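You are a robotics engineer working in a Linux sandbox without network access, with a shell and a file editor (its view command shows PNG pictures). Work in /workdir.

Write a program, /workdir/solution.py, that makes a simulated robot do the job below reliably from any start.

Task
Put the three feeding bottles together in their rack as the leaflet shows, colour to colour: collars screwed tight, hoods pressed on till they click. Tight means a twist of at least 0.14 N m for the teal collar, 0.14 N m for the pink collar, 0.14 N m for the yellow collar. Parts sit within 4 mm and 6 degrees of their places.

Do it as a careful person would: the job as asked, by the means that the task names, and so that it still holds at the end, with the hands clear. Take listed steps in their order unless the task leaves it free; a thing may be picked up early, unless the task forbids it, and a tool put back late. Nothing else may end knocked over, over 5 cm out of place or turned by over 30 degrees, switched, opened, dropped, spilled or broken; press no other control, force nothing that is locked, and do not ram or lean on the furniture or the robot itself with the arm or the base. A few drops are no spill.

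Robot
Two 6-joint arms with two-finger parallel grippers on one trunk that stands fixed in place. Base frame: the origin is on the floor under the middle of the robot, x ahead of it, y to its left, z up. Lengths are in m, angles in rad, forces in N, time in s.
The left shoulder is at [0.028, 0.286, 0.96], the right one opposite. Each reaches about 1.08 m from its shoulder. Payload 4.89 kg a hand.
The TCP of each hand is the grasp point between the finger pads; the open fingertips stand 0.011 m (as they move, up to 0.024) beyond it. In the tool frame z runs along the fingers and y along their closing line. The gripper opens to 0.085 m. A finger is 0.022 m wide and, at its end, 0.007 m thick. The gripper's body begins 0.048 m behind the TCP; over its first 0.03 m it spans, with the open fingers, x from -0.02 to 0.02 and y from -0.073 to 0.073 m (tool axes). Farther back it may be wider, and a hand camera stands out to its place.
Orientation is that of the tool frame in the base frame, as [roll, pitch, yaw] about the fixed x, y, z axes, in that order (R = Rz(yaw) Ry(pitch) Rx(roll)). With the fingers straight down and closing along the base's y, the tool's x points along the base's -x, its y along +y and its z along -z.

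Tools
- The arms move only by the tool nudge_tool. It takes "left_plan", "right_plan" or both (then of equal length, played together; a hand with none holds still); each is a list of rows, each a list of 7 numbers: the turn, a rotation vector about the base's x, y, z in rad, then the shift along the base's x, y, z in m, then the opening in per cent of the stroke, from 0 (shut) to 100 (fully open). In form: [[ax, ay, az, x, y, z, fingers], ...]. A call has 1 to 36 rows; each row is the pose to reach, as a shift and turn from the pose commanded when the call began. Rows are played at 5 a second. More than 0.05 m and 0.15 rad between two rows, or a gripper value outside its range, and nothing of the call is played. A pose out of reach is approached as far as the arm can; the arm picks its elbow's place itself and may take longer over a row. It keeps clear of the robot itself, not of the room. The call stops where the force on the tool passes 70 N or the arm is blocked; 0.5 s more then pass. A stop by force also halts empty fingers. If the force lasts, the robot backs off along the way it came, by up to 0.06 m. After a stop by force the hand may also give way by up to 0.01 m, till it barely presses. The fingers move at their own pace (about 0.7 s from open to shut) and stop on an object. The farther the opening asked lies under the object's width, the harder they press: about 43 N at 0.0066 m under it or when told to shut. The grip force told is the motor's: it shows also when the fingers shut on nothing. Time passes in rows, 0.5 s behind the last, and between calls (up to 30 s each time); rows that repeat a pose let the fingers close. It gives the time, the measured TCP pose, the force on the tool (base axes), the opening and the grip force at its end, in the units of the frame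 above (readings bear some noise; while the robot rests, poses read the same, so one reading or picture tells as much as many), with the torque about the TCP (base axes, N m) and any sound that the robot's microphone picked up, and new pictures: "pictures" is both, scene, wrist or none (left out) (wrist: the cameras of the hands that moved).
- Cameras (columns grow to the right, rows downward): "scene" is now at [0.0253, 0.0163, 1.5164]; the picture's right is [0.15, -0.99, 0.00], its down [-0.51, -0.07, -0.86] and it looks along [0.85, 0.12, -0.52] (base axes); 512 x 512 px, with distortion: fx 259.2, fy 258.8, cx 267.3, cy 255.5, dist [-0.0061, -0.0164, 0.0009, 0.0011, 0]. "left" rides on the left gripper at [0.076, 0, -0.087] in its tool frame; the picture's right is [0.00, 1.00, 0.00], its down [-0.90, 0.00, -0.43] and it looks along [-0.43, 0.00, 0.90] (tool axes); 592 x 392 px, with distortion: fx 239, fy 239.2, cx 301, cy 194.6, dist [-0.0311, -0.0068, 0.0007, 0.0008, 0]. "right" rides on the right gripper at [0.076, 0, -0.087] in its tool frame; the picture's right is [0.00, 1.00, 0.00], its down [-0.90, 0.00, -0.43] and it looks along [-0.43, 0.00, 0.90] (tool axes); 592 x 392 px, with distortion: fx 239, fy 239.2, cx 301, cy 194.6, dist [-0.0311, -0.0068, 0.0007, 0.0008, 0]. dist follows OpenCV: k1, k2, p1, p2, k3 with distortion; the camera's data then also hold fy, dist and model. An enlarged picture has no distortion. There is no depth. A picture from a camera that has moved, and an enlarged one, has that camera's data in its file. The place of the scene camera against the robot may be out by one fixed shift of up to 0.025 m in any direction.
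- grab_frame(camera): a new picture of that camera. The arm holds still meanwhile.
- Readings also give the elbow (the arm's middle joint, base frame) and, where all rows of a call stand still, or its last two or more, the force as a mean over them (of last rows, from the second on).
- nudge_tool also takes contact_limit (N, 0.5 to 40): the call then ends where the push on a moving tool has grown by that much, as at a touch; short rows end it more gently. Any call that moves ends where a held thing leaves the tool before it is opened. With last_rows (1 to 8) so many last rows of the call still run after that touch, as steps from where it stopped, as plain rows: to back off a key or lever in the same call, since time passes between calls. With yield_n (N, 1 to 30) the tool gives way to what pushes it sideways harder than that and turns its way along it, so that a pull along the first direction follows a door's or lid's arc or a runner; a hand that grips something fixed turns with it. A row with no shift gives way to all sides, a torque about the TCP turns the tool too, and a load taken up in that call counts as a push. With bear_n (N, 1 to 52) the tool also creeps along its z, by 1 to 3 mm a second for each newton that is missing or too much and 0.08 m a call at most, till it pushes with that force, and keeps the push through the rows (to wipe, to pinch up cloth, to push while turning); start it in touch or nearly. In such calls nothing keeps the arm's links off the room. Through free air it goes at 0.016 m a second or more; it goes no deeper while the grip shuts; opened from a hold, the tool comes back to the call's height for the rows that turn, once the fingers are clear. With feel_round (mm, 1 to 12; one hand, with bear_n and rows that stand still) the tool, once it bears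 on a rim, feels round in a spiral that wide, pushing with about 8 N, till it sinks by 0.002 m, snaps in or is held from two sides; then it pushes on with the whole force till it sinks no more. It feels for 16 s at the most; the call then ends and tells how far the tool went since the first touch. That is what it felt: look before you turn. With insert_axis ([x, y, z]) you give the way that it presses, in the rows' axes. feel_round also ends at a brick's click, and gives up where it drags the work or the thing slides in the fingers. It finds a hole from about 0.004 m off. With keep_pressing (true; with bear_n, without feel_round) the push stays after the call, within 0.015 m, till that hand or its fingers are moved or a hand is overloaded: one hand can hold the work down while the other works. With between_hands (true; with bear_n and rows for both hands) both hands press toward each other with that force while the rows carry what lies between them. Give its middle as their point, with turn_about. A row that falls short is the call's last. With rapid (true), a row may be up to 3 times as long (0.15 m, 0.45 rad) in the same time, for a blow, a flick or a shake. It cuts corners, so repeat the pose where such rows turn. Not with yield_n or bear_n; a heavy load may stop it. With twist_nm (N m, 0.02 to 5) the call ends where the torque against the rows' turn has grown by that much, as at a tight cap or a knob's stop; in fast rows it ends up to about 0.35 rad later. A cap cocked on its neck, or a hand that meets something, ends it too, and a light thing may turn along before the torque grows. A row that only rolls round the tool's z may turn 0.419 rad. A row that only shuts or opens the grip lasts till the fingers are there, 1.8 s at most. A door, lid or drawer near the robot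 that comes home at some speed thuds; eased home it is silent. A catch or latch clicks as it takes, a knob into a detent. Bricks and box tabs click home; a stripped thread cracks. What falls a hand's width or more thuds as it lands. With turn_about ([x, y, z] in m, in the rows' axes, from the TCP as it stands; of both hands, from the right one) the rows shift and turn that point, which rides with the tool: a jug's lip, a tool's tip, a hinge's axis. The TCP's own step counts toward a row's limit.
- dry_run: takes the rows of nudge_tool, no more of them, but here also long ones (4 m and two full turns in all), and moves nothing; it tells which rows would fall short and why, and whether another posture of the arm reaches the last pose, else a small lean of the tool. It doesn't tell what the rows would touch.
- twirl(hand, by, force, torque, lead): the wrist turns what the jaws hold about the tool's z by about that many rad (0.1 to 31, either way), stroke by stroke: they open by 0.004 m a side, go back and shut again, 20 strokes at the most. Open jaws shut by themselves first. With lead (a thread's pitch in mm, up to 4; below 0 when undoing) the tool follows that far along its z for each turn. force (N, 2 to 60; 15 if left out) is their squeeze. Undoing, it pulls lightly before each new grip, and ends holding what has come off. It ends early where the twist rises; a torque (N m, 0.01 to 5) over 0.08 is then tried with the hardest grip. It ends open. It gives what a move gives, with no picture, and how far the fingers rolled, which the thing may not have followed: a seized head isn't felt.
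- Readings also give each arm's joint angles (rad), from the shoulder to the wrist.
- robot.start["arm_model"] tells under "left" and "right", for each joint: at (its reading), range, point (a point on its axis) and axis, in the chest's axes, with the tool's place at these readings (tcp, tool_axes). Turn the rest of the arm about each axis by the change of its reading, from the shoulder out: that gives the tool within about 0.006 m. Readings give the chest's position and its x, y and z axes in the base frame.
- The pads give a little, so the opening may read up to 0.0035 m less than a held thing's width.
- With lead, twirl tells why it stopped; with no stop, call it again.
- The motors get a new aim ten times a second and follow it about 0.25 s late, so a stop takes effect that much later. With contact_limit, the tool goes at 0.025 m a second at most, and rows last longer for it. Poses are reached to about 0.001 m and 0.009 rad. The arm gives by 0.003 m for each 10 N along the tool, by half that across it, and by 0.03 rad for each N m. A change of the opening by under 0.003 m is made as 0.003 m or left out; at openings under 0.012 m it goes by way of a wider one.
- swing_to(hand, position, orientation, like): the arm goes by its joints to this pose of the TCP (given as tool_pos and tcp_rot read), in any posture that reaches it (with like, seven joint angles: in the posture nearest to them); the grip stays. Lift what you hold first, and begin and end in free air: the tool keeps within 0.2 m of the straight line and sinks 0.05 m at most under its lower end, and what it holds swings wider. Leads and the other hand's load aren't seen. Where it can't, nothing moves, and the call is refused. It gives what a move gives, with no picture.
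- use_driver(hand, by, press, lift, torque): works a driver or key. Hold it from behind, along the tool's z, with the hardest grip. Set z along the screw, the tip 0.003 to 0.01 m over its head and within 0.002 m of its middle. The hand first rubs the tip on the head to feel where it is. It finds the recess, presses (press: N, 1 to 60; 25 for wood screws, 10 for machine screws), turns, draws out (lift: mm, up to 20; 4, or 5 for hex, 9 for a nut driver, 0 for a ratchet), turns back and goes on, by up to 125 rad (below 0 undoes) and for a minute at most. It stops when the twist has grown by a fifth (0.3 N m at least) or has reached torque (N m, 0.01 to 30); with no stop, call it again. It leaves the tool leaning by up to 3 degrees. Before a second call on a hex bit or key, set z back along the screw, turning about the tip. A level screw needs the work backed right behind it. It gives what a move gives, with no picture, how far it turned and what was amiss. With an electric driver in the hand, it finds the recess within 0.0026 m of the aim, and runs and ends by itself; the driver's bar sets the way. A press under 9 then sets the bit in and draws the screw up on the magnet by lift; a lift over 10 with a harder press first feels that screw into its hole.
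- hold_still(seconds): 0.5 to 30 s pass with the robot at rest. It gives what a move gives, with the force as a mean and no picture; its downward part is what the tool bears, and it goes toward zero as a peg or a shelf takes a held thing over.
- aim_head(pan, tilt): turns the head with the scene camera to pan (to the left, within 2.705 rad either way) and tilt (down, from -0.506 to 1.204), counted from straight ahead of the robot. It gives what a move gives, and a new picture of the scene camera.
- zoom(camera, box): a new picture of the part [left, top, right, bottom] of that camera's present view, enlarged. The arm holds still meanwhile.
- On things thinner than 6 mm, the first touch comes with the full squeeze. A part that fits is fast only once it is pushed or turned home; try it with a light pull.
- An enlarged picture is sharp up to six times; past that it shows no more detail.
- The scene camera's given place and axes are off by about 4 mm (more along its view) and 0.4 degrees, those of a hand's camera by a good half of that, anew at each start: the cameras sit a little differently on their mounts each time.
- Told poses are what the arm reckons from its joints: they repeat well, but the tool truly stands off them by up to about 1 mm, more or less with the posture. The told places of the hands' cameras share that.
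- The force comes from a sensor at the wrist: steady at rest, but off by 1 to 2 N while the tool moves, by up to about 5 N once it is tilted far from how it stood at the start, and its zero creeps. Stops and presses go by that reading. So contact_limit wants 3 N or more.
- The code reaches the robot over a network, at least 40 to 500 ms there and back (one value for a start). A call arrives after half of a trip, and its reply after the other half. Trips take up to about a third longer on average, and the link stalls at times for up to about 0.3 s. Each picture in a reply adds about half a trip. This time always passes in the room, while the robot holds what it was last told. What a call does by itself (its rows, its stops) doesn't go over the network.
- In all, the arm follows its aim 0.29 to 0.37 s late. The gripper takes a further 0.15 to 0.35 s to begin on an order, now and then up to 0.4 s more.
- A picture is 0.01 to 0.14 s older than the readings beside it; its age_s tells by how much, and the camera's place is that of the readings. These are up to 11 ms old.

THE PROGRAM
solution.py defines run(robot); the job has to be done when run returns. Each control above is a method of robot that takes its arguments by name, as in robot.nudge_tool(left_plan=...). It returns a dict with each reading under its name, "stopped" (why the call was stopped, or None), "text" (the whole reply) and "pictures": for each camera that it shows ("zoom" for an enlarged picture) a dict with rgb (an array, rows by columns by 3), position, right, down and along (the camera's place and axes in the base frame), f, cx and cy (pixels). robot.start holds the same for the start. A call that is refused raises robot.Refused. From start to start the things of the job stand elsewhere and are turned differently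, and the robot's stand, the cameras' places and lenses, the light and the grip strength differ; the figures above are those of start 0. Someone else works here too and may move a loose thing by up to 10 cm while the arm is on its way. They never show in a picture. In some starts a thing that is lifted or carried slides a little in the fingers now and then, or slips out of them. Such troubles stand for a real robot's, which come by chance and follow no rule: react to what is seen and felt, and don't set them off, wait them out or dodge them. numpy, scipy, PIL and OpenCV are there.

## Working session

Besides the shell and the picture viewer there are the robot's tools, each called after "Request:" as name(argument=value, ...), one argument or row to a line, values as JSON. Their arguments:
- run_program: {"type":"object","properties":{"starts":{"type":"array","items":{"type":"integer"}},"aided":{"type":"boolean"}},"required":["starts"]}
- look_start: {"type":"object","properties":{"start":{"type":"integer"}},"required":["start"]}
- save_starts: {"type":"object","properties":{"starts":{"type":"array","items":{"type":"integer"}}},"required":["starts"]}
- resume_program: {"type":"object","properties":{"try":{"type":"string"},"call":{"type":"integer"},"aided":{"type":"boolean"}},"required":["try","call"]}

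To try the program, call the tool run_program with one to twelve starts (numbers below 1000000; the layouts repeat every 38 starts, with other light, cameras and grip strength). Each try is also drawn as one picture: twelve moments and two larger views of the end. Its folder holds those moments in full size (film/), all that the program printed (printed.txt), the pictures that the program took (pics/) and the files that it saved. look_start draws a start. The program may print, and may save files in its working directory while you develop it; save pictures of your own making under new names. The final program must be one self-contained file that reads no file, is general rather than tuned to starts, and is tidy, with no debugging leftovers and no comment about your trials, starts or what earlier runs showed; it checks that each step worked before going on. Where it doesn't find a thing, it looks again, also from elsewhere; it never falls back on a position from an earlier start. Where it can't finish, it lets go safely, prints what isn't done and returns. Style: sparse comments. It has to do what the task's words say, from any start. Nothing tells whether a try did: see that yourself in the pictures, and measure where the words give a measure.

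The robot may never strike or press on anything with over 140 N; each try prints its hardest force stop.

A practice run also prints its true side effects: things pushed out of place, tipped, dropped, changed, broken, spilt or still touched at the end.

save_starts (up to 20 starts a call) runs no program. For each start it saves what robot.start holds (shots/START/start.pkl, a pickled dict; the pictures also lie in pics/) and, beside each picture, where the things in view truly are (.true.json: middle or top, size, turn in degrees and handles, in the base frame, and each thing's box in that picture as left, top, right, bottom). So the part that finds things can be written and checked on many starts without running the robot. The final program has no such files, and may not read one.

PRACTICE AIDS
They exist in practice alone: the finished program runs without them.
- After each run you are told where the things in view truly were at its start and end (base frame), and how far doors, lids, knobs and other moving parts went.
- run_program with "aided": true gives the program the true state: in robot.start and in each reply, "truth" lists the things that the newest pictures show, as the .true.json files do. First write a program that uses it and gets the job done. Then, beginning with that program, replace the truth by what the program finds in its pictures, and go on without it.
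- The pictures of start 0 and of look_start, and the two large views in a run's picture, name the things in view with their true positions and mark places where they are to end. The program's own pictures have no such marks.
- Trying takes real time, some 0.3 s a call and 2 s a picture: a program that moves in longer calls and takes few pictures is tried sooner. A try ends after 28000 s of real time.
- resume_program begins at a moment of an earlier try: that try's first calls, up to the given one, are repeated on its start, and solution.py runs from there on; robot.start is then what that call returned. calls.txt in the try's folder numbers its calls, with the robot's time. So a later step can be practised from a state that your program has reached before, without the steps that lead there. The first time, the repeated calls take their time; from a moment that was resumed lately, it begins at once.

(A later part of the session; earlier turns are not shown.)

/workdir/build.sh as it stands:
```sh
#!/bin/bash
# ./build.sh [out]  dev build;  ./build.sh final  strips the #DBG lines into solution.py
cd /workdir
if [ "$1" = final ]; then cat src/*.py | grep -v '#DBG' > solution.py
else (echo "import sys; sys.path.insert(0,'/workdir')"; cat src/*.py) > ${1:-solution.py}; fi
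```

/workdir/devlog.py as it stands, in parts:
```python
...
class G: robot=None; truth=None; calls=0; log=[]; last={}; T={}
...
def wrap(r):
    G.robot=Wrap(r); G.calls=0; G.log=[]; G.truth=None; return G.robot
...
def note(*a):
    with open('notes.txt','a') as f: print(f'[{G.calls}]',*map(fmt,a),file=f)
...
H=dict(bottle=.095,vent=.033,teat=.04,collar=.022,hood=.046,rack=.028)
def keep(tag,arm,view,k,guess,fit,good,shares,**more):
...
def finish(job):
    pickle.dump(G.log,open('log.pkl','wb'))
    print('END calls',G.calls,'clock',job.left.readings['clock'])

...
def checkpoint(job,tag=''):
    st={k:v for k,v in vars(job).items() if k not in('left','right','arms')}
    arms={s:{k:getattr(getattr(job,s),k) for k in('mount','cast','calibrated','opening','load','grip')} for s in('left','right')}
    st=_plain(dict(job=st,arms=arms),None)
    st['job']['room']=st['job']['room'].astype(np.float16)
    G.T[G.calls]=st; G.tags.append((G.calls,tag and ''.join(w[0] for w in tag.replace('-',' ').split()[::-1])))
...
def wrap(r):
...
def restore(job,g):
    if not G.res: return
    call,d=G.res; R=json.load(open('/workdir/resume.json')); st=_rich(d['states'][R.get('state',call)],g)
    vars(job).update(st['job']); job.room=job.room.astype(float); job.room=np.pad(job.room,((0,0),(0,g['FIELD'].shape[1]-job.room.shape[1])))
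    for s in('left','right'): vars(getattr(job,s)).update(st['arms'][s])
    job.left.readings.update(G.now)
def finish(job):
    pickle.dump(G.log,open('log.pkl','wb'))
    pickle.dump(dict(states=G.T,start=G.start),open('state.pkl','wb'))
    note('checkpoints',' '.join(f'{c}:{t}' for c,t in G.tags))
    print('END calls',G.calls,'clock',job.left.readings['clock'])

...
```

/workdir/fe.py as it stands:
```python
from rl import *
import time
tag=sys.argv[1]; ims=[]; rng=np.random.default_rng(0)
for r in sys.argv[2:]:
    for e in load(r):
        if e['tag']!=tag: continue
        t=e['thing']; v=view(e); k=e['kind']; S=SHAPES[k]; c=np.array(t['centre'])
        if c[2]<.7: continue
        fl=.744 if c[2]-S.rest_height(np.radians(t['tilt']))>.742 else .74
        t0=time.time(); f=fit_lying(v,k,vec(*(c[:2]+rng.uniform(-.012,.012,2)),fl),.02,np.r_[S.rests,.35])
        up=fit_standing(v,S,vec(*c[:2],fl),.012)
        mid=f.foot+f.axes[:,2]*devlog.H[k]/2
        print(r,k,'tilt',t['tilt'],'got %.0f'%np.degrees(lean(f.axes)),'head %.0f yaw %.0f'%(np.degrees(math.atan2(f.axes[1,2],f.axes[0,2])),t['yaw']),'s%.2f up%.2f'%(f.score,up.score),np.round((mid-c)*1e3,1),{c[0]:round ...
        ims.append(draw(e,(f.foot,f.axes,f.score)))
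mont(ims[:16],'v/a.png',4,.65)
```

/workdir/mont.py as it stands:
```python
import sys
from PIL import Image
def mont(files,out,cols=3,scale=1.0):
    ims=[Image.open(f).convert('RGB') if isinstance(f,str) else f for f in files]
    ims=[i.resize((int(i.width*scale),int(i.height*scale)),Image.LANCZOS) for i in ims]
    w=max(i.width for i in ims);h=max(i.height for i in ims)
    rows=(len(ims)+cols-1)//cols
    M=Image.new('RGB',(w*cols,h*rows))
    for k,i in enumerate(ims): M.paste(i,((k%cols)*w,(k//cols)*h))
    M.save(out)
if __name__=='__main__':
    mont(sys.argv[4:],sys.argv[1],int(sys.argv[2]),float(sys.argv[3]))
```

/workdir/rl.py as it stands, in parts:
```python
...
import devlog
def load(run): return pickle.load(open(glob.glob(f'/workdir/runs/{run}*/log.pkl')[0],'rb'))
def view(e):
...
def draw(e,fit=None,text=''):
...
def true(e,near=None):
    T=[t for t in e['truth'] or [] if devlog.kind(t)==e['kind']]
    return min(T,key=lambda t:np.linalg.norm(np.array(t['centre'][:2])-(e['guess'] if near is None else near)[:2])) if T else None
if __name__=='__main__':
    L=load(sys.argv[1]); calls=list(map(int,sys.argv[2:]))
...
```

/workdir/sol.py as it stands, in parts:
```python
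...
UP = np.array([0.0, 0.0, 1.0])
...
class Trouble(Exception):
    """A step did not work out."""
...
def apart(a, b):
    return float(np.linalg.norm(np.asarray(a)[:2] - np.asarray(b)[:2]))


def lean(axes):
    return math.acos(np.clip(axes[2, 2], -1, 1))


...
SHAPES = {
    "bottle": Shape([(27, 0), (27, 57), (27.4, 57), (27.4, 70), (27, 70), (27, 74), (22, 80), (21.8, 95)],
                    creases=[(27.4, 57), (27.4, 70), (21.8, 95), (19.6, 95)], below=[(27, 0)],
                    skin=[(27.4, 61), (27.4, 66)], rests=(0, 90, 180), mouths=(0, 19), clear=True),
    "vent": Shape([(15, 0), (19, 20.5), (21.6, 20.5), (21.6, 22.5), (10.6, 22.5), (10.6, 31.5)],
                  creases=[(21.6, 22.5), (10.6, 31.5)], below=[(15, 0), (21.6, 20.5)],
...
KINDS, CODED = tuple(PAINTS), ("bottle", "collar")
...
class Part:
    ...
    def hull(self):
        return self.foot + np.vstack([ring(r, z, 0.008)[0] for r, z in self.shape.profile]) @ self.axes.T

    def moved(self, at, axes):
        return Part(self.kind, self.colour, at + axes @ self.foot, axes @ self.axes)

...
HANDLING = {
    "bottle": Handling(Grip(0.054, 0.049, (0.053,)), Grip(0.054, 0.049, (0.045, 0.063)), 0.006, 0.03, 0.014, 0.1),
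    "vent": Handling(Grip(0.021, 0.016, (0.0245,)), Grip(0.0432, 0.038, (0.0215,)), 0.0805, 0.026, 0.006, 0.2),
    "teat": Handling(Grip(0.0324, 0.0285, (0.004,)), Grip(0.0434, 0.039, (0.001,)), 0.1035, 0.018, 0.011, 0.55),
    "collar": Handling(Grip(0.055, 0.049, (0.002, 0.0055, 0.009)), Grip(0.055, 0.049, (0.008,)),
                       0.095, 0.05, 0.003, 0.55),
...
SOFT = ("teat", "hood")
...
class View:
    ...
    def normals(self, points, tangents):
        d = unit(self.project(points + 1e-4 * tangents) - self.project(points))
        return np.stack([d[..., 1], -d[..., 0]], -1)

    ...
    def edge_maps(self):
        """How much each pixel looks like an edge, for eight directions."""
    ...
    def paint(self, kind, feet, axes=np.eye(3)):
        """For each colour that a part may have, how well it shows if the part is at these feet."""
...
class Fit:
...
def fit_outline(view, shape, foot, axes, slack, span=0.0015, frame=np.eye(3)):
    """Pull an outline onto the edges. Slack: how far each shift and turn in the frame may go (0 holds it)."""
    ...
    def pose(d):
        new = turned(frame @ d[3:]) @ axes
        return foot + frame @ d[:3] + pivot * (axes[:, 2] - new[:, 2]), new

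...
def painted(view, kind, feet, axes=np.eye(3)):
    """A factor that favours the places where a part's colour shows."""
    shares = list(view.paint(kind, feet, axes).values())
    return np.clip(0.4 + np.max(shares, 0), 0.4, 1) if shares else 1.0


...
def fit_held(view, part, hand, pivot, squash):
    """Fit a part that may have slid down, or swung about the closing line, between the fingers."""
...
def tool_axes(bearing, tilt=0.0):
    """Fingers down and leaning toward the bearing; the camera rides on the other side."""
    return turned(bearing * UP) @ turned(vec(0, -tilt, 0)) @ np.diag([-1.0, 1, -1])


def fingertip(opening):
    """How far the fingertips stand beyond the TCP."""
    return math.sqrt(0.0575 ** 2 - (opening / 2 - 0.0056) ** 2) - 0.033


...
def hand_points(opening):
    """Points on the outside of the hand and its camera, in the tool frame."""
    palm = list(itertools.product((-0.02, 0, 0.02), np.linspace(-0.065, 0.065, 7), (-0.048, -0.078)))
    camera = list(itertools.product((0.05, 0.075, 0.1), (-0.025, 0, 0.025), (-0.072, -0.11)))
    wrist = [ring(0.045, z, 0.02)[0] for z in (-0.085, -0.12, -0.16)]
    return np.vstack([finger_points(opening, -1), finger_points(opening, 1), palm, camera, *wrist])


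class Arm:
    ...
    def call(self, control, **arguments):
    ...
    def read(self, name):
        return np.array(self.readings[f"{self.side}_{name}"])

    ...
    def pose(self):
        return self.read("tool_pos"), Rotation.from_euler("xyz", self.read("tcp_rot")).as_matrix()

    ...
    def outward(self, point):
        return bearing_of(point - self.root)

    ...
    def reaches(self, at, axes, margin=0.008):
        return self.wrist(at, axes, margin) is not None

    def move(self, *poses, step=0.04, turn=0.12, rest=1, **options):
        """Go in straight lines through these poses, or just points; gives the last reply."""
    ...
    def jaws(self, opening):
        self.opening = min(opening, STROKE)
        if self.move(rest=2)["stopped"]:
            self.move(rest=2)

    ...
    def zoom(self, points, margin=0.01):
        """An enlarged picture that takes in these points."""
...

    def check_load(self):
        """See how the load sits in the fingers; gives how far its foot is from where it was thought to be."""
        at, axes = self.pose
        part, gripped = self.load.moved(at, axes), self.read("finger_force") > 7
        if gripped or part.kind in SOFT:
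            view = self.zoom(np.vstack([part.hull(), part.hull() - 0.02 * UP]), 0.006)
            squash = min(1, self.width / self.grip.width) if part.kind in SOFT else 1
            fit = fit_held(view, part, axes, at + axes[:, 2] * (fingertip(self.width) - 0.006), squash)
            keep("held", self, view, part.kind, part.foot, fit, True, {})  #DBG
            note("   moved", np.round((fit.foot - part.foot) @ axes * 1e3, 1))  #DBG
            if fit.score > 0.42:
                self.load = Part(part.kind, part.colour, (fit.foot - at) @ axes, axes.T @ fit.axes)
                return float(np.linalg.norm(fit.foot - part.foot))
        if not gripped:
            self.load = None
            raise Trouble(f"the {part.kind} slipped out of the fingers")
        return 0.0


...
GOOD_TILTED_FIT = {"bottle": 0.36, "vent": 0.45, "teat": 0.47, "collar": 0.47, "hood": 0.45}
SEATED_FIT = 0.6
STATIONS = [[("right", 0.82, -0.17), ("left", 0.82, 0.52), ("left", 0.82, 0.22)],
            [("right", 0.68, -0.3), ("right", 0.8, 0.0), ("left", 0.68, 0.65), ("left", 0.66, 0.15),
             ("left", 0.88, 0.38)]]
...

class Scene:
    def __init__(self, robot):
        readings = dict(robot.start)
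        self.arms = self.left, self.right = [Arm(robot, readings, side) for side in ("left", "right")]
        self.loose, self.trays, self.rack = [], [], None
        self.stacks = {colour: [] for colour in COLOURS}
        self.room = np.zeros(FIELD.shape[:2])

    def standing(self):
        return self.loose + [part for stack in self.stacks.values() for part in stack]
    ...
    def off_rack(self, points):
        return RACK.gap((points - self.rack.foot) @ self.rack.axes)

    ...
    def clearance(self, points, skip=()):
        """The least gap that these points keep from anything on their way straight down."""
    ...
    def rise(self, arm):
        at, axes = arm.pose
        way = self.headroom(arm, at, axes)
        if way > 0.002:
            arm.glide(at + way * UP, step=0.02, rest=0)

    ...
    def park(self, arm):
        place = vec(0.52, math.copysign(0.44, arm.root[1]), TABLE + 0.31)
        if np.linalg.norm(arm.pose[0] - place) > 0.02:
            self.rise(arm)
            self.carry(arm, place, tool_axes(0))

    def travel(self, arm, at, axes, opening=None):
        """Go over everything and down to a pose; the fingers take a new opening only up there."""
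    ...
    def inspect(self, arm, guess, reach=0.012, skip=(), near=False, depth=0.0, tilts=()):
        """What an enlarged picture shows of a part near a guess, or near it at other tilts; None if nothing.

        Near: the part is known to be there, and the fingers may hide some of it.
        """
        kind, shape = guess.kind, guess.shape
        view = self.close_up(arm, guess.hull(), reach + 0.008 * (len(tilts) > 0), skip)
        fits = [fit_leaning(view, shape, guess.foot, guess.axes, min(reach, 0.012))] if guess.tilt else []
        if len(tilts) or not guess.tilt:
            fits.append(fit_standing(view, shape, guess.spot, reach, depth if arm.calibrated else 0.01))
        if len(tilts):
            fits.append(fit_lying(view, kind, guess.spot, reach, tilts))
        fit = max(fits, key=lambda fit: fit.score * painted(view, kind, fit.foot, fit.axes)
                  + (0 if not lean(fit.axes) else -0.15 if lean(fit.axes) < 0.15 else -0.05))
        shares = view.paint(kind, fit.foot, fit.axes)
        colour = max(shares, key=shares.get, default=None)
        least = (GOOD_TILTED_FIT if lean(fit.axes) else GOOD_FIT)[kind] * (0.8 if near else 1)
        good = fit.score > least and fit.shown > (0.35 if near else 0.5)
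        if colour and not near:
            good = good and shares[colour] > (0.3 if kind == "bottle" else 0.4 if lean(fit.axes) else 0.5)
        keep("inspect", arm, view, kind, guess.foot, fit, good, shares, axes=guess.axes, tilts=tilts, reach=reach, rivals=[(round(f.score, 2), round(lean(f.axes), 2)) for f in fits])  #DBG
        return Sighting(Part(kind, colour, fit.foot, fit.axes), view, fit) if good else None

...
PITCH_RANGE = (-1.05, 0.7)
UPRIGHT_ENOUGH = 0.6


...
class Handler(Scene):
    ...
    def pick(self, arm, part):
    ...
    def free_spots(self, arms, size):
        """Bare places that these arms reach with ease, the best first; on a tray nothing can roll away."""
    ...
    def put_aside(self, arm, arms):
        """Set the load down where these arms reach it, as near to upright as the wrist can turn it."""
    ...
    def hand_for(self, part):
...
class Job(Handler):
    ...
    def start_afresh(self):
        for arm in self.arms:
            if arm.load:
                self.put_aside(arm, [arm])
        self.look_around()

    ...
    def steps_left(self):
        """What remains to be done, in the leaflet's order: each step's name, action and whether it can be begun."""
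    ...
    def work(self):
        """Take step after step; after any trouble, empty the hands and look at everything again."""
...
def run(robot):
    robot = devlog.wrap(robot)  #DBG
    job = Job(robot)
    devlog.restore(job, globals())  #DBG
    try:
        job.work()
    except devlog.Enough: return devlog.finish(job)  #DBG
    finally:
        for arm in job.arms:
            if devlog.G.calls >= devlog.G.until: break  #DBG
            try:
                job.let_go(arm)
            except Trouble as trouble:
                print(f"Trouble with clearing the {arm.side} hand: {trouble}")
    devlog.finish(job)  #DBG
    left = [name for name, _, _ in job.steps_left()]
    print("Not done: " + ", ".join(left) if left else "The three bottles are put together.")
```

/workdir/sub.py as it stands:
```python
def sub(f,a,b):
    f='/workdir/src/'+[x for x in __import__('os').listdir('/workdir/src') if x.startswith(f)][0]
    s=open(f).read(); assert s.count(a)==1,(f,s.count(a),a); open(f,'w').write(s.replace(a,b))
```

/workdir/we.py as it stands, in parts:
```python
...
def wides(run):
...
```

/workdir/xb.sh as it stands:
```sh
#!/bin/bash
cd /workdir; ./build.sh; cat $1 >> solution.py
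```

```bash
cd /workdir && cat > /tmp/p3.py <<'E'
from sub import sub
s=open('src/e_arm.py').read(); i=s.index('    def check_load(self):')
open('src/e_arm.py','w').write(s[:i]+'''    def grips(self):
        return self.read("finger_force") > (0.7 if self.load.kind in SOFT else 7)

    def check_load(self):
        """See how the load sits in the fingers; gives how far its foot is from where it was thought to be."""
        if not self.grips():
            self.move(rest=3)
        at, axes = self.pose
        part = self.load.moved(at, axes)
        view = self.zoom(np.vstack([part.hull(), part.hull() - 0.02 * UP]), 0.006)
        squash = min(1, self.width / self.grip.width) if part.kind in SOFT else 1
        fit = fit_held(view, part, axes, at + axes[:, 2] * (fingertip(self.width) - 0.006), squash)
        slid = float(np.linalg.norm(fit.foot - part.foot))
        keep("held", self, view, part.kind, part.foot, fit, True, {})  #DBG
        note("   moved", np.round((fit.foot - part.foot) @ axes * 1e3, 1), self)  #DBG
        if fit.score > 0.42 and (self.grips() or slid < 0.004):
            self.load = Part(part.kind, part.colour, (fit.foot - at) @ axes, axes.T @ fit.axes)
            return slid
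        if not self.grips():
            self.load = None
            raise Trouble(f"the {part.kind} slipped out of the fingers")
        return 0.0
''')
sub('f_','''        fit = max(fits, key=lambda fit: fit.score * painted(view, kind, fit.foot, fit.axes)
                  + (0 if not lean(fit.axes) else -0.15 if lean(fit.axes) < 0.15 else -0.05))
''','''        fit = max(fits, key=lambda fit: fit.score * painted(view, kind, fit.foot, fit.axes) - oddity(lean(fit.axes)))
''')
sub('f_','''class Scene:
''','''def oddity(tilt):
    """What counts against a fit at a tilt: a slight lean is rare, and easily mistaken."""
    return 0 if not tilt else 0.15 if tilt < UPRIGHT_ENOUGH else 0.05


class Scene:
''')
sub('f_','''SEATED_FIT = 0.6
''','''SEATED_FIT = 0.6
UPRIGHT_ENOUGH = 0.6
''')
sub('g_','''UPRIGHT_ENOUGH = 0.6
''','')
E
python3 /tmp/p3.py; cat > x/topple.py <<'E'

def run(robot, plain=run):
    robot = devlog.wrap(robot)
    job = Job(robot)
    if devlog.G.res:
        return plain(robot.r)
    import json; cfg = json.load(open('/workdir/x/topple.json'))
    rng = np.random.default_rng(int(abs(robot.start['left_tool_pos'][1]) * 1e4) + cfg['seed'])
    try:
        job.start_afresh()
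        for kind in rng.choice(cfg['kinds'], cfg['n'], replace=False):
            parts = [p for p in job.loose if p.kind == kind]
            part = parts[rng.integers(len(parts))]
            arm = job.hand_for(part)
            try:
                job.pick(arm, part)
                spots = job.free_spots([arm], 0.03)
                spot = part.spot if rng.random() < 0.5 or not spots else spots[rng.integers(min(3, len(spots)))]
                for _ in range(30):
                    axes = tool_axes(arm.outward(spot) + rng.uniform(-1, 1), rng.choice([-1, 1]) * rng.uniform(*cfg['pitch']))
                    at = spot - arm.load.moved(np.zeros(3), axes).spot + rng.uniform(*cfg['height']) * UP
                    if arm.reaches(at, axes) and arm.reaches(at + .12 * UP, axes) and job.clearance(at + hand_points(.07) @ axes.T) > .005: break
                else: axes = tool_axes(arm.outward(spot)); at = spot - arm.load.moved(np.zeros(3), axes).spot + .1 * UP
                job.travel(arm, at, axes)
                note("DROP", kind, np.round(spot, 3))
                arm.load = None; arm.jaws(0.085); job.rise(arm)
                job.loose.append(Part(kind, part.colour, spot))
            except Trouble as t:
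                note("harness", t); job.start_afresh()
        job.park(job.left); job.park(job.right); job.left.call('grab_frame', camera='scene')
        for t in devlog.G.truth:
            if t['tilt'] > 8: note("DROPPED", t['name'], t['centre'], t['tilt'])
        job.work()
    except devlog.Enough: pass
    devlog.finish(job)
    print("left:", [name for name, _, _ in job.steps_left()])
E
echo '{"seed":0,"kinds":["vent","teat","collar","hood"],"n":3,"pitch":[0.6,0.95],"height":[0.01,0.06]}' > x/topple.json; ./xb.sh x/topple.py; ./build.sh sol.py; python3 -c "import solution"
```

```text
(no output)
```

Request:
run_program(
  starts=[16,17,18],
  aided=true,
)

```text
start 16: the program ran to its end; ended at 1898 s after 1100 calls; force stops 0; side effects: none; picture: runs/029_start16/film.png
truly, at the start (base frame, m): bottle rack middle [0.796, 0.227, 0.754], turned -33.0 degrees; teal feeding bottle middle [0.855, 0.505, 0.791], turned -90.0 degrees; air vent middle [0.727, 0.553, 0.76], turned -30.0 degrees; bottle teat middle [0.687, 0.075, 0.76], turned 101.0 degrees; pink feeding bottle middle [0.825, 0.413, 0.791], turned 179.0 degrees; air vent middle [0.76, 0.484, 0.76], turned 100.0 degrees; bottle teat middle [0.712, -0.106, 0.764], turned -91.0 degrees; yellow feeding bottle middle [0.855, 0.59, 0.791], turned -90.0 degrees; air vent middle [0.735, 0.42, 0.76], turned -90.0 degrees; bottle teat middle [0.711, -0.191, 0.764], turned -91.0 degrees; teal collar middle [0.791, -0.192, 0.755], turned -91.0 degrees; bottle hood middle [0.873, -0.023, 0.767], turned -91.0 degrees; pink collar middle [0.793, -0.022, 0.755], turned -91.0 degrees; bottle hood middle [0.872, -0.108, 0.767], turned -91.0 degrees; yellow collar middle [0.794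, -0.096, 0.755], turned -9.0 degrees; bottle hood middle [0.871, -0.193, 0.767], turned -91.0 degrees
truly, at the end (base frame, m): bottle rack middle [0.796, 0.227, 0.754], turned -33.0 degrees; teal feeding bottle middle [0.726, 0.274, 0.793], turned 161.0 degrees; air vent middle [0.797, 0.228, 0.837], turned -147.0 degrees; bottle teat middle [0.645, 0.13, 0.752], turned 101.0 degrees; pink feeding bottle middle [0.797, 0.227, 0.793], turned 76.0 degrees; air vent middle [0.866, 0.18, 0.837], turned -151.0 degrees; bottle teat middle [0.726, 0.273, 0.863], turned -141.0 degrees; yellow feeding bottle middle [0.867, 0.18, 0.793], turned -119.0 degrees; air vent middle [0.726, 0.273, 0.837], turned -164.0 degrees; bottle teat middle [0.797, 0.228, 0.863], turned -152.0 degrees; teal collar middle [0.726, 0.274, 0.841], turned 71.0 degrees; bottle hood middle [0.726, 0.274, 0.868], turned -75.0 degrees; pink collar middle [0.797, 0.227, 0.841], turned 31.0 degrees; bottle hood middle [0.797, 0.227, 0.868], turned -72.0 degrees; yellow collar middle [0.793, -0.126, 0.755], turned -27.0 degrees; bottle hood middle [0.871, -0.193, 0.767], turned -91.0 degrees
Trouble with the yellow set's teat: something is in the way of the left hand
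Trouble with the yellow set's teat: something is in the way of the left hand
Trouble with the yellow set's teat: something is in the way of the left hand
Trouble with the yellow set's teat: something is in the way of the left hand
Trouble with the yellow set's teat: something is in the way of the left hand
Trouble with the yellow set's teat: something is in the way of the left hand
END calls 1100 clock 1898.4
left: ["the yellow set's teat", "the yellow set's collar", "the yellow set's hood", 'the last check']

start 17: the program ran to its end; ended at 1730 s after 1100 calls; force stops 0; side effects: none; picture: runs/029_start17/film.png
truly, at the start (base frame, m): bottle rack middle [0.733, 0.216, 0.754], turned 170.0 degrees; teal feeding bottle middle [0.855, 0.555, 0.791], turned -90.0 degrees; air vent middle [0.704, 0.638, 0.76], turned -179.0 degrees; bottle teat middle [0.729, 0.048, 0.764], turned -96.0 degrees; pink feeding bottle middle [0.855, 0.47, 0.791], turned -90.0 degrees; air vent middle [0.756, 0.534, 0.76], turned 100.0 degrees; bottle teat middle [0.72, -0.037, 0.764], turned -96.0 degrees; yellow feeding bottle middle [0.855, 0.64, 0.791], turned -90.0 degrees; air vent middle [0.735, 0.47, 0.76], turned -90.0 degrees; bottle teat middle [0.711, -0.121, 0.764], turned -96.0 degrees; teal collar middle [0.791, -0.13, 0.755], turned -96.0 degrees; bottle hood middle [0.888, 0.031, 0.767], turned -96.0 degrees; pink collar middle [0.809, 0.039, 0.755], turned -96.0 degrees; bottle hood middle [0.879, -0.054, 0.767], turned -96.0 degrees; yellow collar middle [0.8, -0.045, 0.755], turned -96.0 degrees; bottle hood middle [0.87, -0.138, 0.767], turned -96.0 degrees
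truly, at the end (base frame, m): bottle rack middle [0.733, 0.216, 0.754], turned 170.0 degrees; teal feeding bottle middle [0.818, 0.201, 0.793], turned -149.0 degrees; air vent middle [0.648, 0.231, 0.837], turned 150.0 degrees; bottle teat middle [0.817, 0.201, 0.863], turned -85.0 degrees; pink feeding bottle middle [0.733, 0.217, 0.793], turned -110.0 degrees; air vent middle [0.733, 0.217, 0.837], turned 74.0 degrees; bottle teat middle [0.733, 0.217, 0.863], turned -93.0 degrees; yellow feeding bottle middle [0.649, 0.231, 0.793], turned -123.0 degrees; air vent middle [0.817, 0.201, 0.837], turned -115.0 degrees; bottle teat middle [0.673, 0.785, 0.752], turned 158.0 degrees; teal collar middle [0.818, 0.201, 0.842], turned 155.0 degrees; bottle hood middle [0.888, 0.031, 0.767], turned -96.0 degrees; pink collar middle [0.826, 0.014, 0.755], turned -97.0 degrees; bottle hood middle [0.879, -0.054, 0.767], turned -96.0 degrees; yellow collar middle [0.8, -0.045, 0.755], turned -96.0 degrees; bottle hood middle [0.87, -0.138, 0.767], turned -96.0 degrees
Trouble with the yellow set's teat: the teat is no longer where it was
Trouble with the yellow set's teat: something is in the way of the left hand
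Trouble with the yellow set's teat: something is in the way of the left hand
Trouble with the yellow set's teat: the teat is no longer where it was
Trouble with the yellow set's teat: the teat is no longer where it was
Trouble with the yellow set's teat: something is in the way of the left hand
END calls 1100 clock 1729.6
left: ["the yellow set's teat", "the teal set's collar", "the pink set's collar", "the yellow set's collar", "the teal set's hood", "the pink set's hood", "the yellow set's hood", 'the last check']

start 18: the program ran to its end; ended at 1397 s after 746 calls; force stops 0; side effects: none; picture: runs/029_start18/film.png
truly, at the start (base frame, m): bottle rack middle [0.788, 0.204, 0.754], turned -142.0 degrees; teal feeding bottle middle [0.928, 0.497, 0.791], turned 135.0 degrees; air vent middle [0.829, 0.59, 0.76], turned 116.0 degrees; bottle teat middle [0.76, -0.008, 0.764], turned -91.0 degrees; pink feeding bottle middle [0.918, 0.411, 0.791], turned -83.0 degrees; air vent middle [0.777, 0.471, 0.76], turned 145.0 degrees; bottle teat middle [0.758, -0.093, 0.764], turned -91.0 degrees; yellow feeding bottle middle [0.912, 0.6, 0.791], turned 82.0 degrees; air vent middle [0.799, 0.395, 0.76], turned -83.0 degrees; bottle teat middle [0.757, -0.178, 0.764], turned -91.0 degrees; teal collar middle [0.837, -0.179, 0.755], turned -91.0 degrees; bottle hood middle [0.92, -0.01, 0.767], turned -91.0 degrees; pink collar middle [0.84, -0.009, 0.755], turned -91.0 degrees; bottle hood middle [0.918, -0.095, 0.767], turned -91.0 degrees; yellow collar middle [0.838, -0.094, 0.755], turned -91.0 degrees; bottle hood middle [0.917, -0.18, 0.767], turned -91.0 degrees
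truly, at the end (base frame, m): bottle rack middle [0.788, 0.205, 0.754], turned -142.0 degrees; teal feeding bottle middle [0.856, 0.257, 0.793], turned 48.0 degrees; air vent middle [0.722, 0.153, 0.837], turned -8.0 degrees; bottle teat middle [0.856, 0.257, 0.863], turned -109.0 degrees; pink feeding bottle middle [0.789, 0.205, 0.793], turned -104.0 degrees; air vent middle [0.856, 0.257, 0.837], turned 85.0 degrees; bottle teat middle [0.789, 0.204, 0.863], turned -81.0 degrees; yellow feeding bottle middle [0.722, 0.152, 0.793], turned -26.0 degrees; air vent middle [0.789, 0.204, 0.837], turned -120.0 degrees; bottle teat middle [0.722, 0.152, 0.863], turned -175.0 degrees; teal collar middle [0.856, 0.257, 0.841], turned 51.0 degrees; bottle hood middle [0.856, 0.257, 0.868], turned -99.0 degrees; pink collar middle [0.789, 0.205, 0.841], turned 108.0 degrees; bottle hood middle [0.789, 0.205, 0.868], turned -87.0 degrees; yellow collar middle [0.722, 0.152, 0.841], turned 10.0 degrees; bottle hood middle [0.722, 0.152, 0.868], turned -66.0 degrees
END calls 746 clock 1397.0
left: []
```

```bash
cd /workdir; for r in 16 17 18; do echo == $r; grep "DROP\|harness\|aside\|grip .* tilt [1-3]" runs/029_start$r/notes.txt | cut -c1-140 | head -14; done; grep -B7 -m2 "TROUBLE" runs/029_start16/notes.txt | cut -c1-150
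```

```text
== 16
[63] DROP vent [0.777 0.099 0.74 ]
[77] DROP teat [0.687 0.165 0.74 ]
[91] DROP collar [ 0.795 -0.095  0.744]
[95] DROPPED bottle teat [0.645, 0.13, 0.752] 116
[95] DROPPED air vent [0.805, 0.107, 0.759] 71
[299] grip vent tilt 1.24 cost 1.1 gap 17 swing -2.3 pitch 0.06 L p=811.1 106.7 771.8 F=0.4 -0.3 0.1 Tz=0.00 w=42.8 g=19
[302] aside vent [0.75  0.456 0.744] upright at -1.17 rest 0.00 -1.05
== 17
[66] DROP teat [0.711 0.774 0.74 ]
[81] DROP vent [0.804 0.804 0.74 ]
[88] harness the collar is no longer where it was
[181] DROPPED air vent [0.826, 0.833, 0.759] 71
[181] DROPPED bottle teat [0.673, 0.785, 0.752] 116
[385] grip vent tilt 1.23 cost 2.1 gap 522 swing 0.4 pitch -0.05 L p=828.2 837.4 774.4 F=-0.5 0.6 0.5 Tz=0.03 w=42.1 g=21
[388] aside vent [0.75  0.507 0.744] upright at 1.19 rest 1.26 -0.06759628345460866
[404] grip vent tilt 1.24 cost 0.3 gap 48 swing 0.0 pitch -0.68 L p=764.4 509.6 774.0 F=-1.0 0.3 -0.4 Tz=0.08 w=42.1 g=18
[407] aside vent [0.75  0.507 0.744] upright at 0.56 rest 0.00 None
== 18
[61] DROP teat [ 0.759 -0.093  0.744]
[77] DROP hood [ 0.919 -0.01   0.744]
[92] DROP collar [ 0.714 -0.378  0.74 ]
[96] DROPPED bottle teat [0.734, -0.086, 0.756] 116
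[335] grip teat tilt 2.03 cost 0.7 gap 32 swing -0.1 pitch 0.45 L p=742.5 -93.5 776.4 F=1.3 0.9 0.5 Tz=-0.07 w=38.9 g=2
[338] aside teat [0.798 0.522 0.744] upright at -1.58 rest 0.00 -1.05
[401] aside collar [ 0.768 -0.009  0.744] upright at 0.00 rest 0.00 None
[593] aside hood [ 0.798 -0.042  0.744] upright at 0.30 rest 0.00 None
[645] aside hood [ 0.798 -0.042  0.744] upright at 0.21 rest 0.00 None
[700] aside hood [ 0.798 -0.042  0.744] upright at 0.09 rest 0.00 None
[368]    moved [-0.   0.1 -0. ] L p=791.7 228.5 890.8 F=0.8 -0.5 0.9 Tz=0.00 w=29.6 g=2
[370] lower teat short -0.9 L p=791.3 228.4 872.5 F=0.4 0.2 2.5 Tz=0.00 w=32.0 g=10
[373] inspect L teat ok [794.3 228.1 843.6] s0.87 v1.00 lean0 a0.98 err 0.3 1.1 0.6 t0
[373]    seated [-0.9  0.4  0.1]
[375] inspect L teat ok [914.6 773.4 759.3] s0.70 v1.00 lean110 a1.00 FALSE
[377] stop touch L p=908.1 773.7 841.7 F=1.0 -0.2 2.3 Tz=0.03 w=56.4 g=0
[378] stop touch L p=908.2 773.8 841.6 F=0.9 -1.0 2.7 Tz=0.03 w=56.4 g=0
[378] TROUBLE the yellow set's teat something is in the way of the left hand 
--
[463]    seated [-0.3 -0.7 -0.1]
[463] fallen? teat [0.897 0.768 0.74 ] 0.8
[465] inspect L teat ok [913.8 744.  760.4] s0.56 v1.00 lean114 a1.00 FALSE
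[465] stock [3, 3, 2] {}
[467] inspect L teat ok [914.8 751.2 759.4] s0.69 v1.00 lean110 a1.00 FALSE
[469] stop touch L p=909.0 751.8 841.7 F=1.3 0.1 2.6 Tz=0.01 w=56.4 g=0
[470] stop touch L p=908.9 751.8 841.7 F=1.1 0.1 2.7 Tz=-0.01 w=56.4 g=0
[470] TROUBLE the yellow set's teat something is in the way of the left hand 
```

```bash
cd /workdir; for r in 16 17; do grep "fallen?\|stock" runs/029_start$r/notes.txt | head -9| cut -c1-90; done; grep -B3 "TROUBLE" runs/029_start17/notes.txt | cut -c1-130 | head -16; cat > /tmp/m.py <<'E'
import sys; sys.path.insert(0,'/workdir')
from rl import *
ims=[]
for r,n in(('029_start16',3),('029_start17',3)):
    L=[e for e in load(r) if e['kind']=='teat' and e['tag']=='inspect' and e['good'] and lean(e['fit'][1])>.5]
    ims+=[draw(e) for e in L[:n]]
mont(ims,'/workdir/v/a.png',3,.9)
E
python3 /tmp/m.py
```

```text
[51] stock [0, 0, 0] {}
[182] fallen? vent [0.798 0.096 0.74 ] 0.76
[184] fallen? teat [0.897 0.771 0.74 ] 0.81
[186] stock [0, 0, 0] {}
[463] fallen? teat [0.897 0.768 0.74 ] 0.8
[465] stock [3, 3, 2] {}
[555] fallen? teat [0.897 0.753 0.74 ] 0.8
[557] stock [3, 3, 2] {}
[647] fallen? teat [0.897 0.78  0.74 ] 0.8
[52] stock [0, 0, 0] {}
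[175] fallen? vent [0.816 0.828 0.74 ] 0.72
[177] fallen? teat [0.897 0.774 0.74 ] 0.83
[179] stock [0, 0, 0] {}
[267] fallen? vent [0.822 0.822 0.74 ] 0.71
[269] fallen? teat [0.933 0.234 0.74 ] 0.81
[271] stock [0, 0, 0] {}
[571] fallen? teat [0.897 0.78  0.74 ] 0.83
[573] stock [3, 3, 2] {}
[482] inspect L teat ok [732.6 217.4 843.9] s0.94 v1.00 lean0 a1.00 err 0.6 0.4 0.9 t0
[482]    seated [-0.1  0.3  0.4]
[484] inspect L teat NO [954.3 222.5 760.6] s0.45 v1.00 lean114 a1.00 FALSE
[484] TROUBLE the yellow set's teat the teat is no longer where it was 
--
[575] inspect L teat ok [912.2 805.8 761. ] s0.69 v1.00 lean115 a1.00 FALSE
[577] stop touch L p=906.3 805.5 839.9 F=-0.2 1.0 2.4 Tz=-0.04 w=56.2 g=0
[578] stop touch L p=906.2 805.5 839.9 F=0.2 0.6 3.0 Tz=-0.03 w=56.2 g=0
[578] TROUBLE the yellow set's teat something is in the way of the left hand 
--
[670] inspect L teat ok [911.9 790.6 761.1] s0.69 v1.00 lean116 a1.00 FALSE
[672] stop touch L p=905.7 790.6 839.6 F=0.5 1.1 2.0 Tz=-0.07 w=56.5 g=0
[673] stop touch L p=905.6 790.7 839.6 F=0.0 0.7 2.2 Tz=-0.03 w=56.2 g=0
[673] TROUBLE the yellow set's teat something is in the way of the left hand 
--
[767] stock [3, 3, 2] {}
```

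View /workdir/v/a.png

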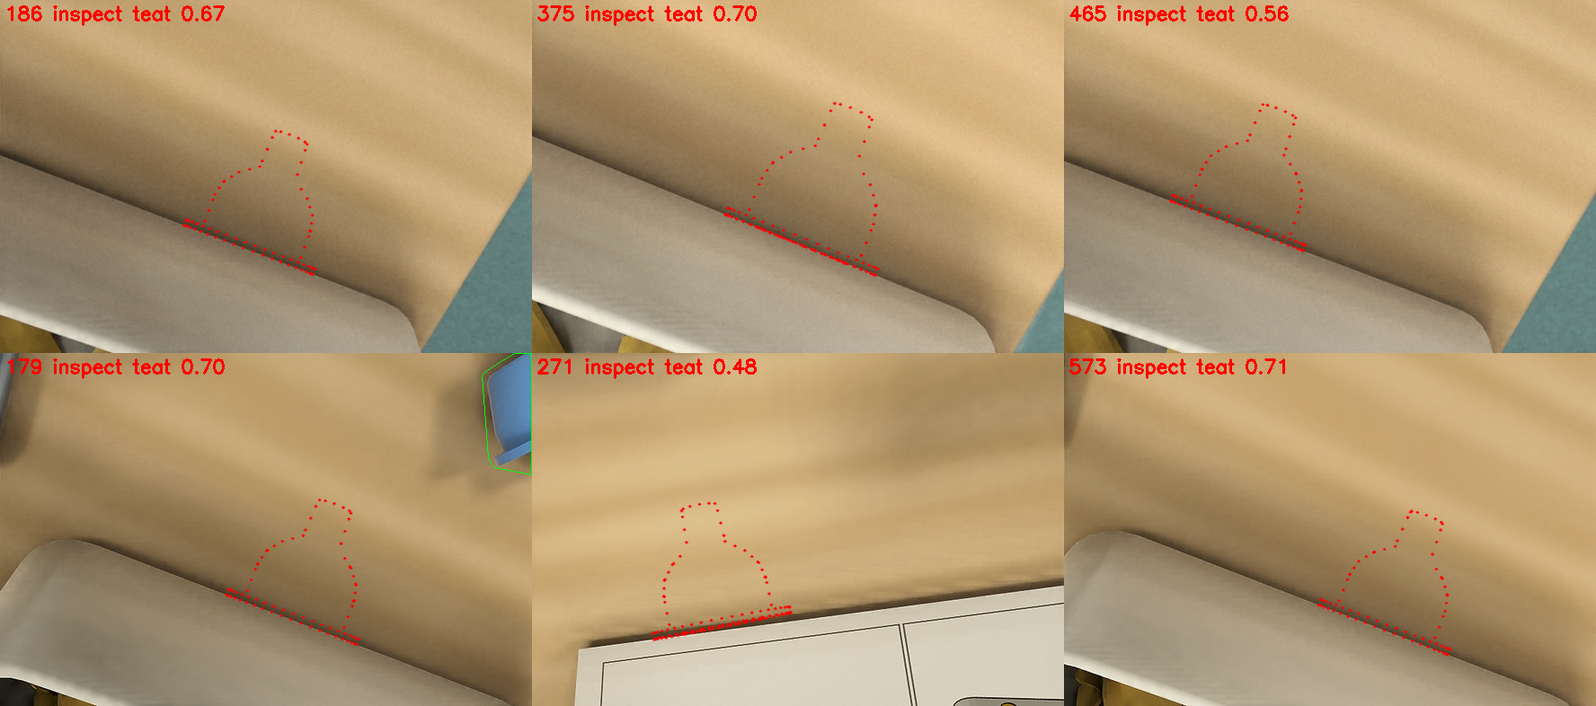

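```bash
cd /workdir && cat > /tmp/p4.py <<'E'
from sub import sub
sub('c_','''class View:
''','''def all_round(quality, normals):
    """The mean of the outline points' qualities, taken so that edges of one direction alone count for little."""
    moments = np.stack([normals[:, 0] ** 2, normals[:, 1] ** 2, normals[:, 0] * normals[:, 1]], -1)
    found, full = (m[..., 0] * m[..., 1] - m[..., 2] ** 2 for m in (quality @ moments, moments.sum(0)))
    return np.sqrt(np.maximum(found, 0) / max(full, 100))


class View:
''')
sub('c_','''        """Mean edgeness of each of many placings of one outline."""''','''        """The edgeness of each of many placings of one outline."""''')
sub('c_','''        return self.edge_maps()[turn, v, u].mean(-1)
''','''        return all_round(self.edge_maps()[turn, v, u], normals)
''')
sub('c_','''    score = (quality * close).sum() / max(shown.sum(), 20)
''','''    score = all_round((quality * close)[shown], normals[shown])
''')
E
python3 /tmp/p4.py; ./build.sh sol.py; cat > re_eval.py <<'E'
"""re-fit logged inspections with the current sol.py: score stats for true and false fits"""
from rl import *
import os,collections,multiprocessing as mp
def one(d):
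    out=[]
    for e in pickle.load(open(d+'/log.pkl','rb')):
        if e['tag'] not in('inspect','held') or not e['fit'] or not e['truth'] or e['kind'] not in SHAPES: continue
        f=e['fit']; k=e['kind']; v=view(e)
        if e['tag']=='held' and k in SOFT: continue
        g=fit_outline(v,SHAPES[k],f[0],f[1],(.0005,.0005,.0005,0,0,0))
        mid=f[0]+f[1][:,2]*devlog.H[k]/2; t=true(e,mid)
        err=np.linalg.norm(t['centre']-mid) if t else 1
        ok=err<.005 and abs(t['tilt']-np.degrees(lean(f[1])))<12
        if not ok and (err<.03 or f[0][2]>.79): continue
        sh=v.paint(k,f[0],f[1]); p=max(sh.values(),default=1)
        out.append((k,'held' if e['tag']=='held' else 'tilt' if lean(f[1])>.3 else 'seat' if f[0][2]>.79 else 'up',ok,f[2],g.score,p,d[14:],e['call']))
    return out
if __name__=='__main__':
    ds=[d for p in sys.argv[1:] for d in sorted(glob.glob(f'/workdir/runs/{p}*')) if os.path.exists(d+'/log.pkl')]
    R=collections.defaultdict(list)
    for o in mp.Pool(2).map(one,ds):
        for x in o: R[x[:2]].append(x)
    for key in sorted(R):
        T=np.array([x[3:5] for x in R[key] if x[2]]).reshape(-1,2); F=sorted([x for x in R[key] if not x[2] and x[5]>.3],key=lambda x:-x[4])
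        print(*key,len(T),*(['true old/new min %.2f/%.2f p3 %.2f/%.2f med %.2f/%.2f'%tuple(np.percentile(T,[0,3,50],axis=0).ravel())] if len(T) else []),'| false',len(F),*['%.2f/%.2f(%s:%d)'%(x[3],x[4],x[6].replace('_start','s'),x[7]) for x in F[:3]])
E
time python3 re_eval.py 024 027 028 029
```

```text
bottle held 80 true old/new min 0.54/0.55 p3 0.63/0.62 med 0.71/0.70 | false 0
bottle tilt 4 true old/new min 0.53/0.55 p3 0.54/0.56 med 0.68/0.68 | false 0
bottle up 270 true old/new min 0.60/0.59 p3 0.70/0.70 med 0.80/0.80 | false 50 0.31/0.32(024s7:42) 0.30/0.31(028s15:45) 0.28/0.29(028s14:46)
collar held 86 true old/new min 0.63/0.63 p3 0.65/0.65 med 0.72/0.72 | false 0
collar seat 133 true old/new min 0.76/0.75 p3 0.81/0.80 med 0.89/0.88 | false 0
collar up 244 true old/new min 0.64/0.63 p3 0.75/0.75 med 0.84/0.85 | false 0
hood seat 48 true old/new min 0.74/0.74 p3 0.75/0.74 med 0.82/0.82 | false 0
hood up 287 true old/new min 0.55/0.56 p3 0.60/0.62 med 0.71/0.71 | false 11 0.54/0.53(024s12:604) 0.46/0.46(024s12:607) 0.45/0.45(024s12:593)
teat seat 94 true old/new min 0.87/0.87 p3 0.88/0.88 med 0.94/0.94 | false 0
teat tilt 4 true old/new min 0.68/0.68 p3 0.68/0.69 med 0.71/0.74 | false 31 0.53/0.41(029s16:743) 0.56/0.38(029s16:465) 0.70/0.38(029s16:375)
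teat up 232 true old/new min 0.76/0.76 p3 0.83/0.83 med 0.94/0.94 | false 501 0.55/0.54(029s16:790) 0.53/0.52(029s16:606) 0.51/0.49(029s16:698)
vent held 84 true old/new min 0.70/0.68 p3 0.80/0.77 med 0.90/0.90 | false 0
vent seat 85 true old/new min 0.90/0.90 p3 0.91/0.91 med 0.95/0.95 | false 0
vent tilt 12 true old/new min 0.54/0.54 p3 0.55/0.55 med 0.68/0.69 | false 0
vent up 248 true old/new min 0.84/0.84 p3 0.87/0.87 med 0.95/0.95 | false 0
real	0m55.829s
user	1m34.727s
sys	0m2.704s
```

```bash
cd /workdir && cat ce.py | head -30
```

```text
from rl import *
import time
for r in sys.argv[2:]:
    W=[e for e in load(r) if e['tag']=='wide']
    fallen={tuple(np.round(t['centre'],3)):devlog.kind(t) for e in W for t in e['truth'] if devlog.kind(t) in KINDS and t['tilt']>3 and t['centre'][2]>.7}
    for kind in sys.argv[1].split(','):
      print(r,kind,[c[:2] for c in fallen if fallen[c]==kind][-2:])
      for e in W:
        v=view(e)
        for t in e['truth']:
            k=devlog.kind(t)
            if k in KINDS and t['tilt']<4: v.hide(Part(k,None,np.array(t['centre'])-UP*devlog.H[k]/2).hull(),.002)
        t0=time.time(); P=likely_spots(v,kind,.2,SHAPES[kind].rests[1:])[:6]; out=[]
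        for p,m in P:
            d=min(fallen,key=lambda c:apart(c,p)); out.append(f"{m:.2f}:"+(f"{fallen[d][0]}{apart(d,p)*1e3:.0f}" if apart(d,p)<.05 else '-'))
        print('  ',*out,'%.0fs'%(time.time()-t0))
```

```bash
cd /workdir && cat > /tmp/p5.py <<'E'
from sub import sub
sub('f_','''{"bottle": 0.36, "vent": 0.6, "teat": 0.55, "collar": 0.55, "hood": 0.45}''','''{"bottle": 0.42, "vent": 0.65, "teat": 0.62, "collar": 0.55, "hood": 0.48}''')
sub('f_','''{"bottle": 0.36, "vent": 0.45, "teat": 0.47, "collar": 0.47, "hood": 0.45}''','''{"bottle": 0.38, "vent": 0.45, "teat": 0.48, "collar": 0.47, "hood": 0.45}''')
sub('f_','''                wides.append(wide)
''','''                wides.append(wide)
                keep("wide", arm, wide, "wide", pose[0], None, True, {})  #DBG
''')
sub('g_','''    def fetch(self, kind, colour):
        """Get a part upright into the left hand."""
''','''    def choose(self, kind, colour):
''')
sub('g_','''        part = min(parts, key=lambda part: apart(part.foot, self.left.root) - (self.off_rack(part.middle) < 0))
        arm = self.hand_for(part)
''','''        return min(parts, key=lambda part: apart(part.foot, self.left.root) - (self.off_rack(part.middle) < 0))

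    def fetch(self, part):
        """Get a part upright into the left hand."""
        arm = self.hand_for(part)
''')
sub('g_','''arm.grip is HANDLING[kind].along''','''arm.grip is HANDLING[part.kind].along''')
sub('g_','''f"the {kind} won't stand up"''','''f"the {part.kind} won't stand up"''')
sub('g_','''self.fetch(kind, colour)''','''self.fetch(self.choose(kind, colour))''')
E
python3 /tmp/p5.py; python3 - <<'E'
s=open('/workdir/x/topple.py').read()
s=s.replace('''    if devlog.G.res:
        return plain(robot.r)
''','''    devlog.restore(job, globals())
''').replace('''    try:
        job.start_afresh()
        for kind in rng.choice(cfg['kinds'], cfg['n'], replace=False):''','''    try:
        if not devlog.G.res: job.start_afresh()
        for kind in [] if devlog.G.res else rng.choice(cfg['kinds'], cfg['n'], replace=False):''').replace('''        job.park(job.left); job.park(job.right); job.left.call('grab_frame', camera='scene')
        for t in devlog.G.truth:
            if t['tilt'] > 8: note("DROPPED", t['name'], t['centre'], t['tilt'])
        job.work()
''','''        def tilted(tag):
            job.park(job.left); job.park(job.right); job.left.call('grab_frame', camera='scene')
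            print(tag, [(devlog.kind(t), t['centre'], t['tilt']) for t in devlog.G.truth if t['tilt'] > 8 and devlog.kind(t) in KINDS])
        tilted("DROPPED")
        checkpoint(job, "go")
        if cfg.get('work'): job.work()
        else:
            for _ in range(3):
                try:
                    job.start_afresh()
                    for part in [p for p in job.loose if p.tilt]:
                        job.fetch(part); job.put_aside(job.left, [job.left])
                    break
                except Trouble as t: print(t); note("TROUBLE", t)
            tilted("AFTER")
''').replace('''    print("left:", [name for name, _, _ in job.steps_left()])''','''    if cfg.get('work'): print("left:", [name for name, _, _ in job.steps_left()])''')
open('/workdir/x/topple.py','w').write(s)
E
./xb.sh x/topple.py; ./build.sh sol.py; python3 -c "import solution"; tail -1 runs/029_start16/notes.txt | cut -c1-100;  tail -1 runs/029_start17/notes.txt | cut -c1-100; echo '{"run":"029_start16","call":95,"state":95,"until":400,"cap":600}' > resume.json; python3 fe.py close 025_start8 025_start11 | cut -c1-130
```

```text
[1100] checkpoints 95: 186:bt 207:bp 228:by 249:vt 270:vp 291:vy 331:tt 352:tp 373:ty 378: 465:ty 47
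[1100] checkpoints 181: 271:bt 292:bp 313:by 334:vt 355:vp 377:vy 438:tt 460:tp 482:ty 484: 573:ty 5
025_start8 bottle tilt 90 got 90 head -140 yaw -50 s0.52 up0.15 [-0.8 -0.2  0.3] {'t': 0.87, 'p': 0.0, 'y': 0.0} 2.3s
025_start8 teat tilt 20 got 20 head -90 yaw 14 s0.91 up0.62 [ 0.4 -0.9 -0.1] {'a': 1.0} 1.0s
025_start8 bottle tilt 90 got 90 head 159 yaw 69 s0.50 up0.21 [-0.1  0.1 -1.5] {'t': 0.0, 'p': 1.0, 'y': 0.0} 2.5s
025_start8 teat tilt 116 got 117 head 169 yaw -118 s0.65 up0.38 [-0.6 -0.2  0.2] {'a': 1.0} 1.0s
025_start8 vent tilt 180 got 177 head -93 yaw -66 s0.90 up0.59 [0.5 0.4 0.3] {'b': 1.0} 1.2s
025_start8 collar tilt 180 got 177 head -9 yaw -147 s0.79 up0.63 [ 0.2 -0.4  1.3] {'t': 0.0, 'p': 1.0, 'y': 0.0} 1.0s
025_start11 bottle tilt 90 got 90 head 35 yaw 125 s0.70 up0.19 [-0.7 -0.7  0.3] {'t': 0.93, 'p': 0.0, 'y': 0.0} 2.3s
025_start11 teat tilt 116 got 116 head 86 yaw 17 s0.66 up0.25 [0.4 0.3 0.9] {'a': 0.92} 0.9s
025_start11 bottle tilt 90 got 90 head 173 yaw -97 s0.58 up0.20 [0.4 0.2 0. ] {'t': 0.0, 'p': 1.0, 'y': 0.0} 2.2s
025_start11 vent tilt 71 got 71 head -46 yaw 40 s0.48 up0.31 [ 0.4 -0.1  0.2] {'b': 0.55} 1.2s
025_start11 collar tilt 90 got 89 head -180 yaw -90 s0.66 up0.28 [-0.1 -0.3  0.2] {'t': 0.0, 'p': 0.72, 'y': 0.0} 1.0s
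```

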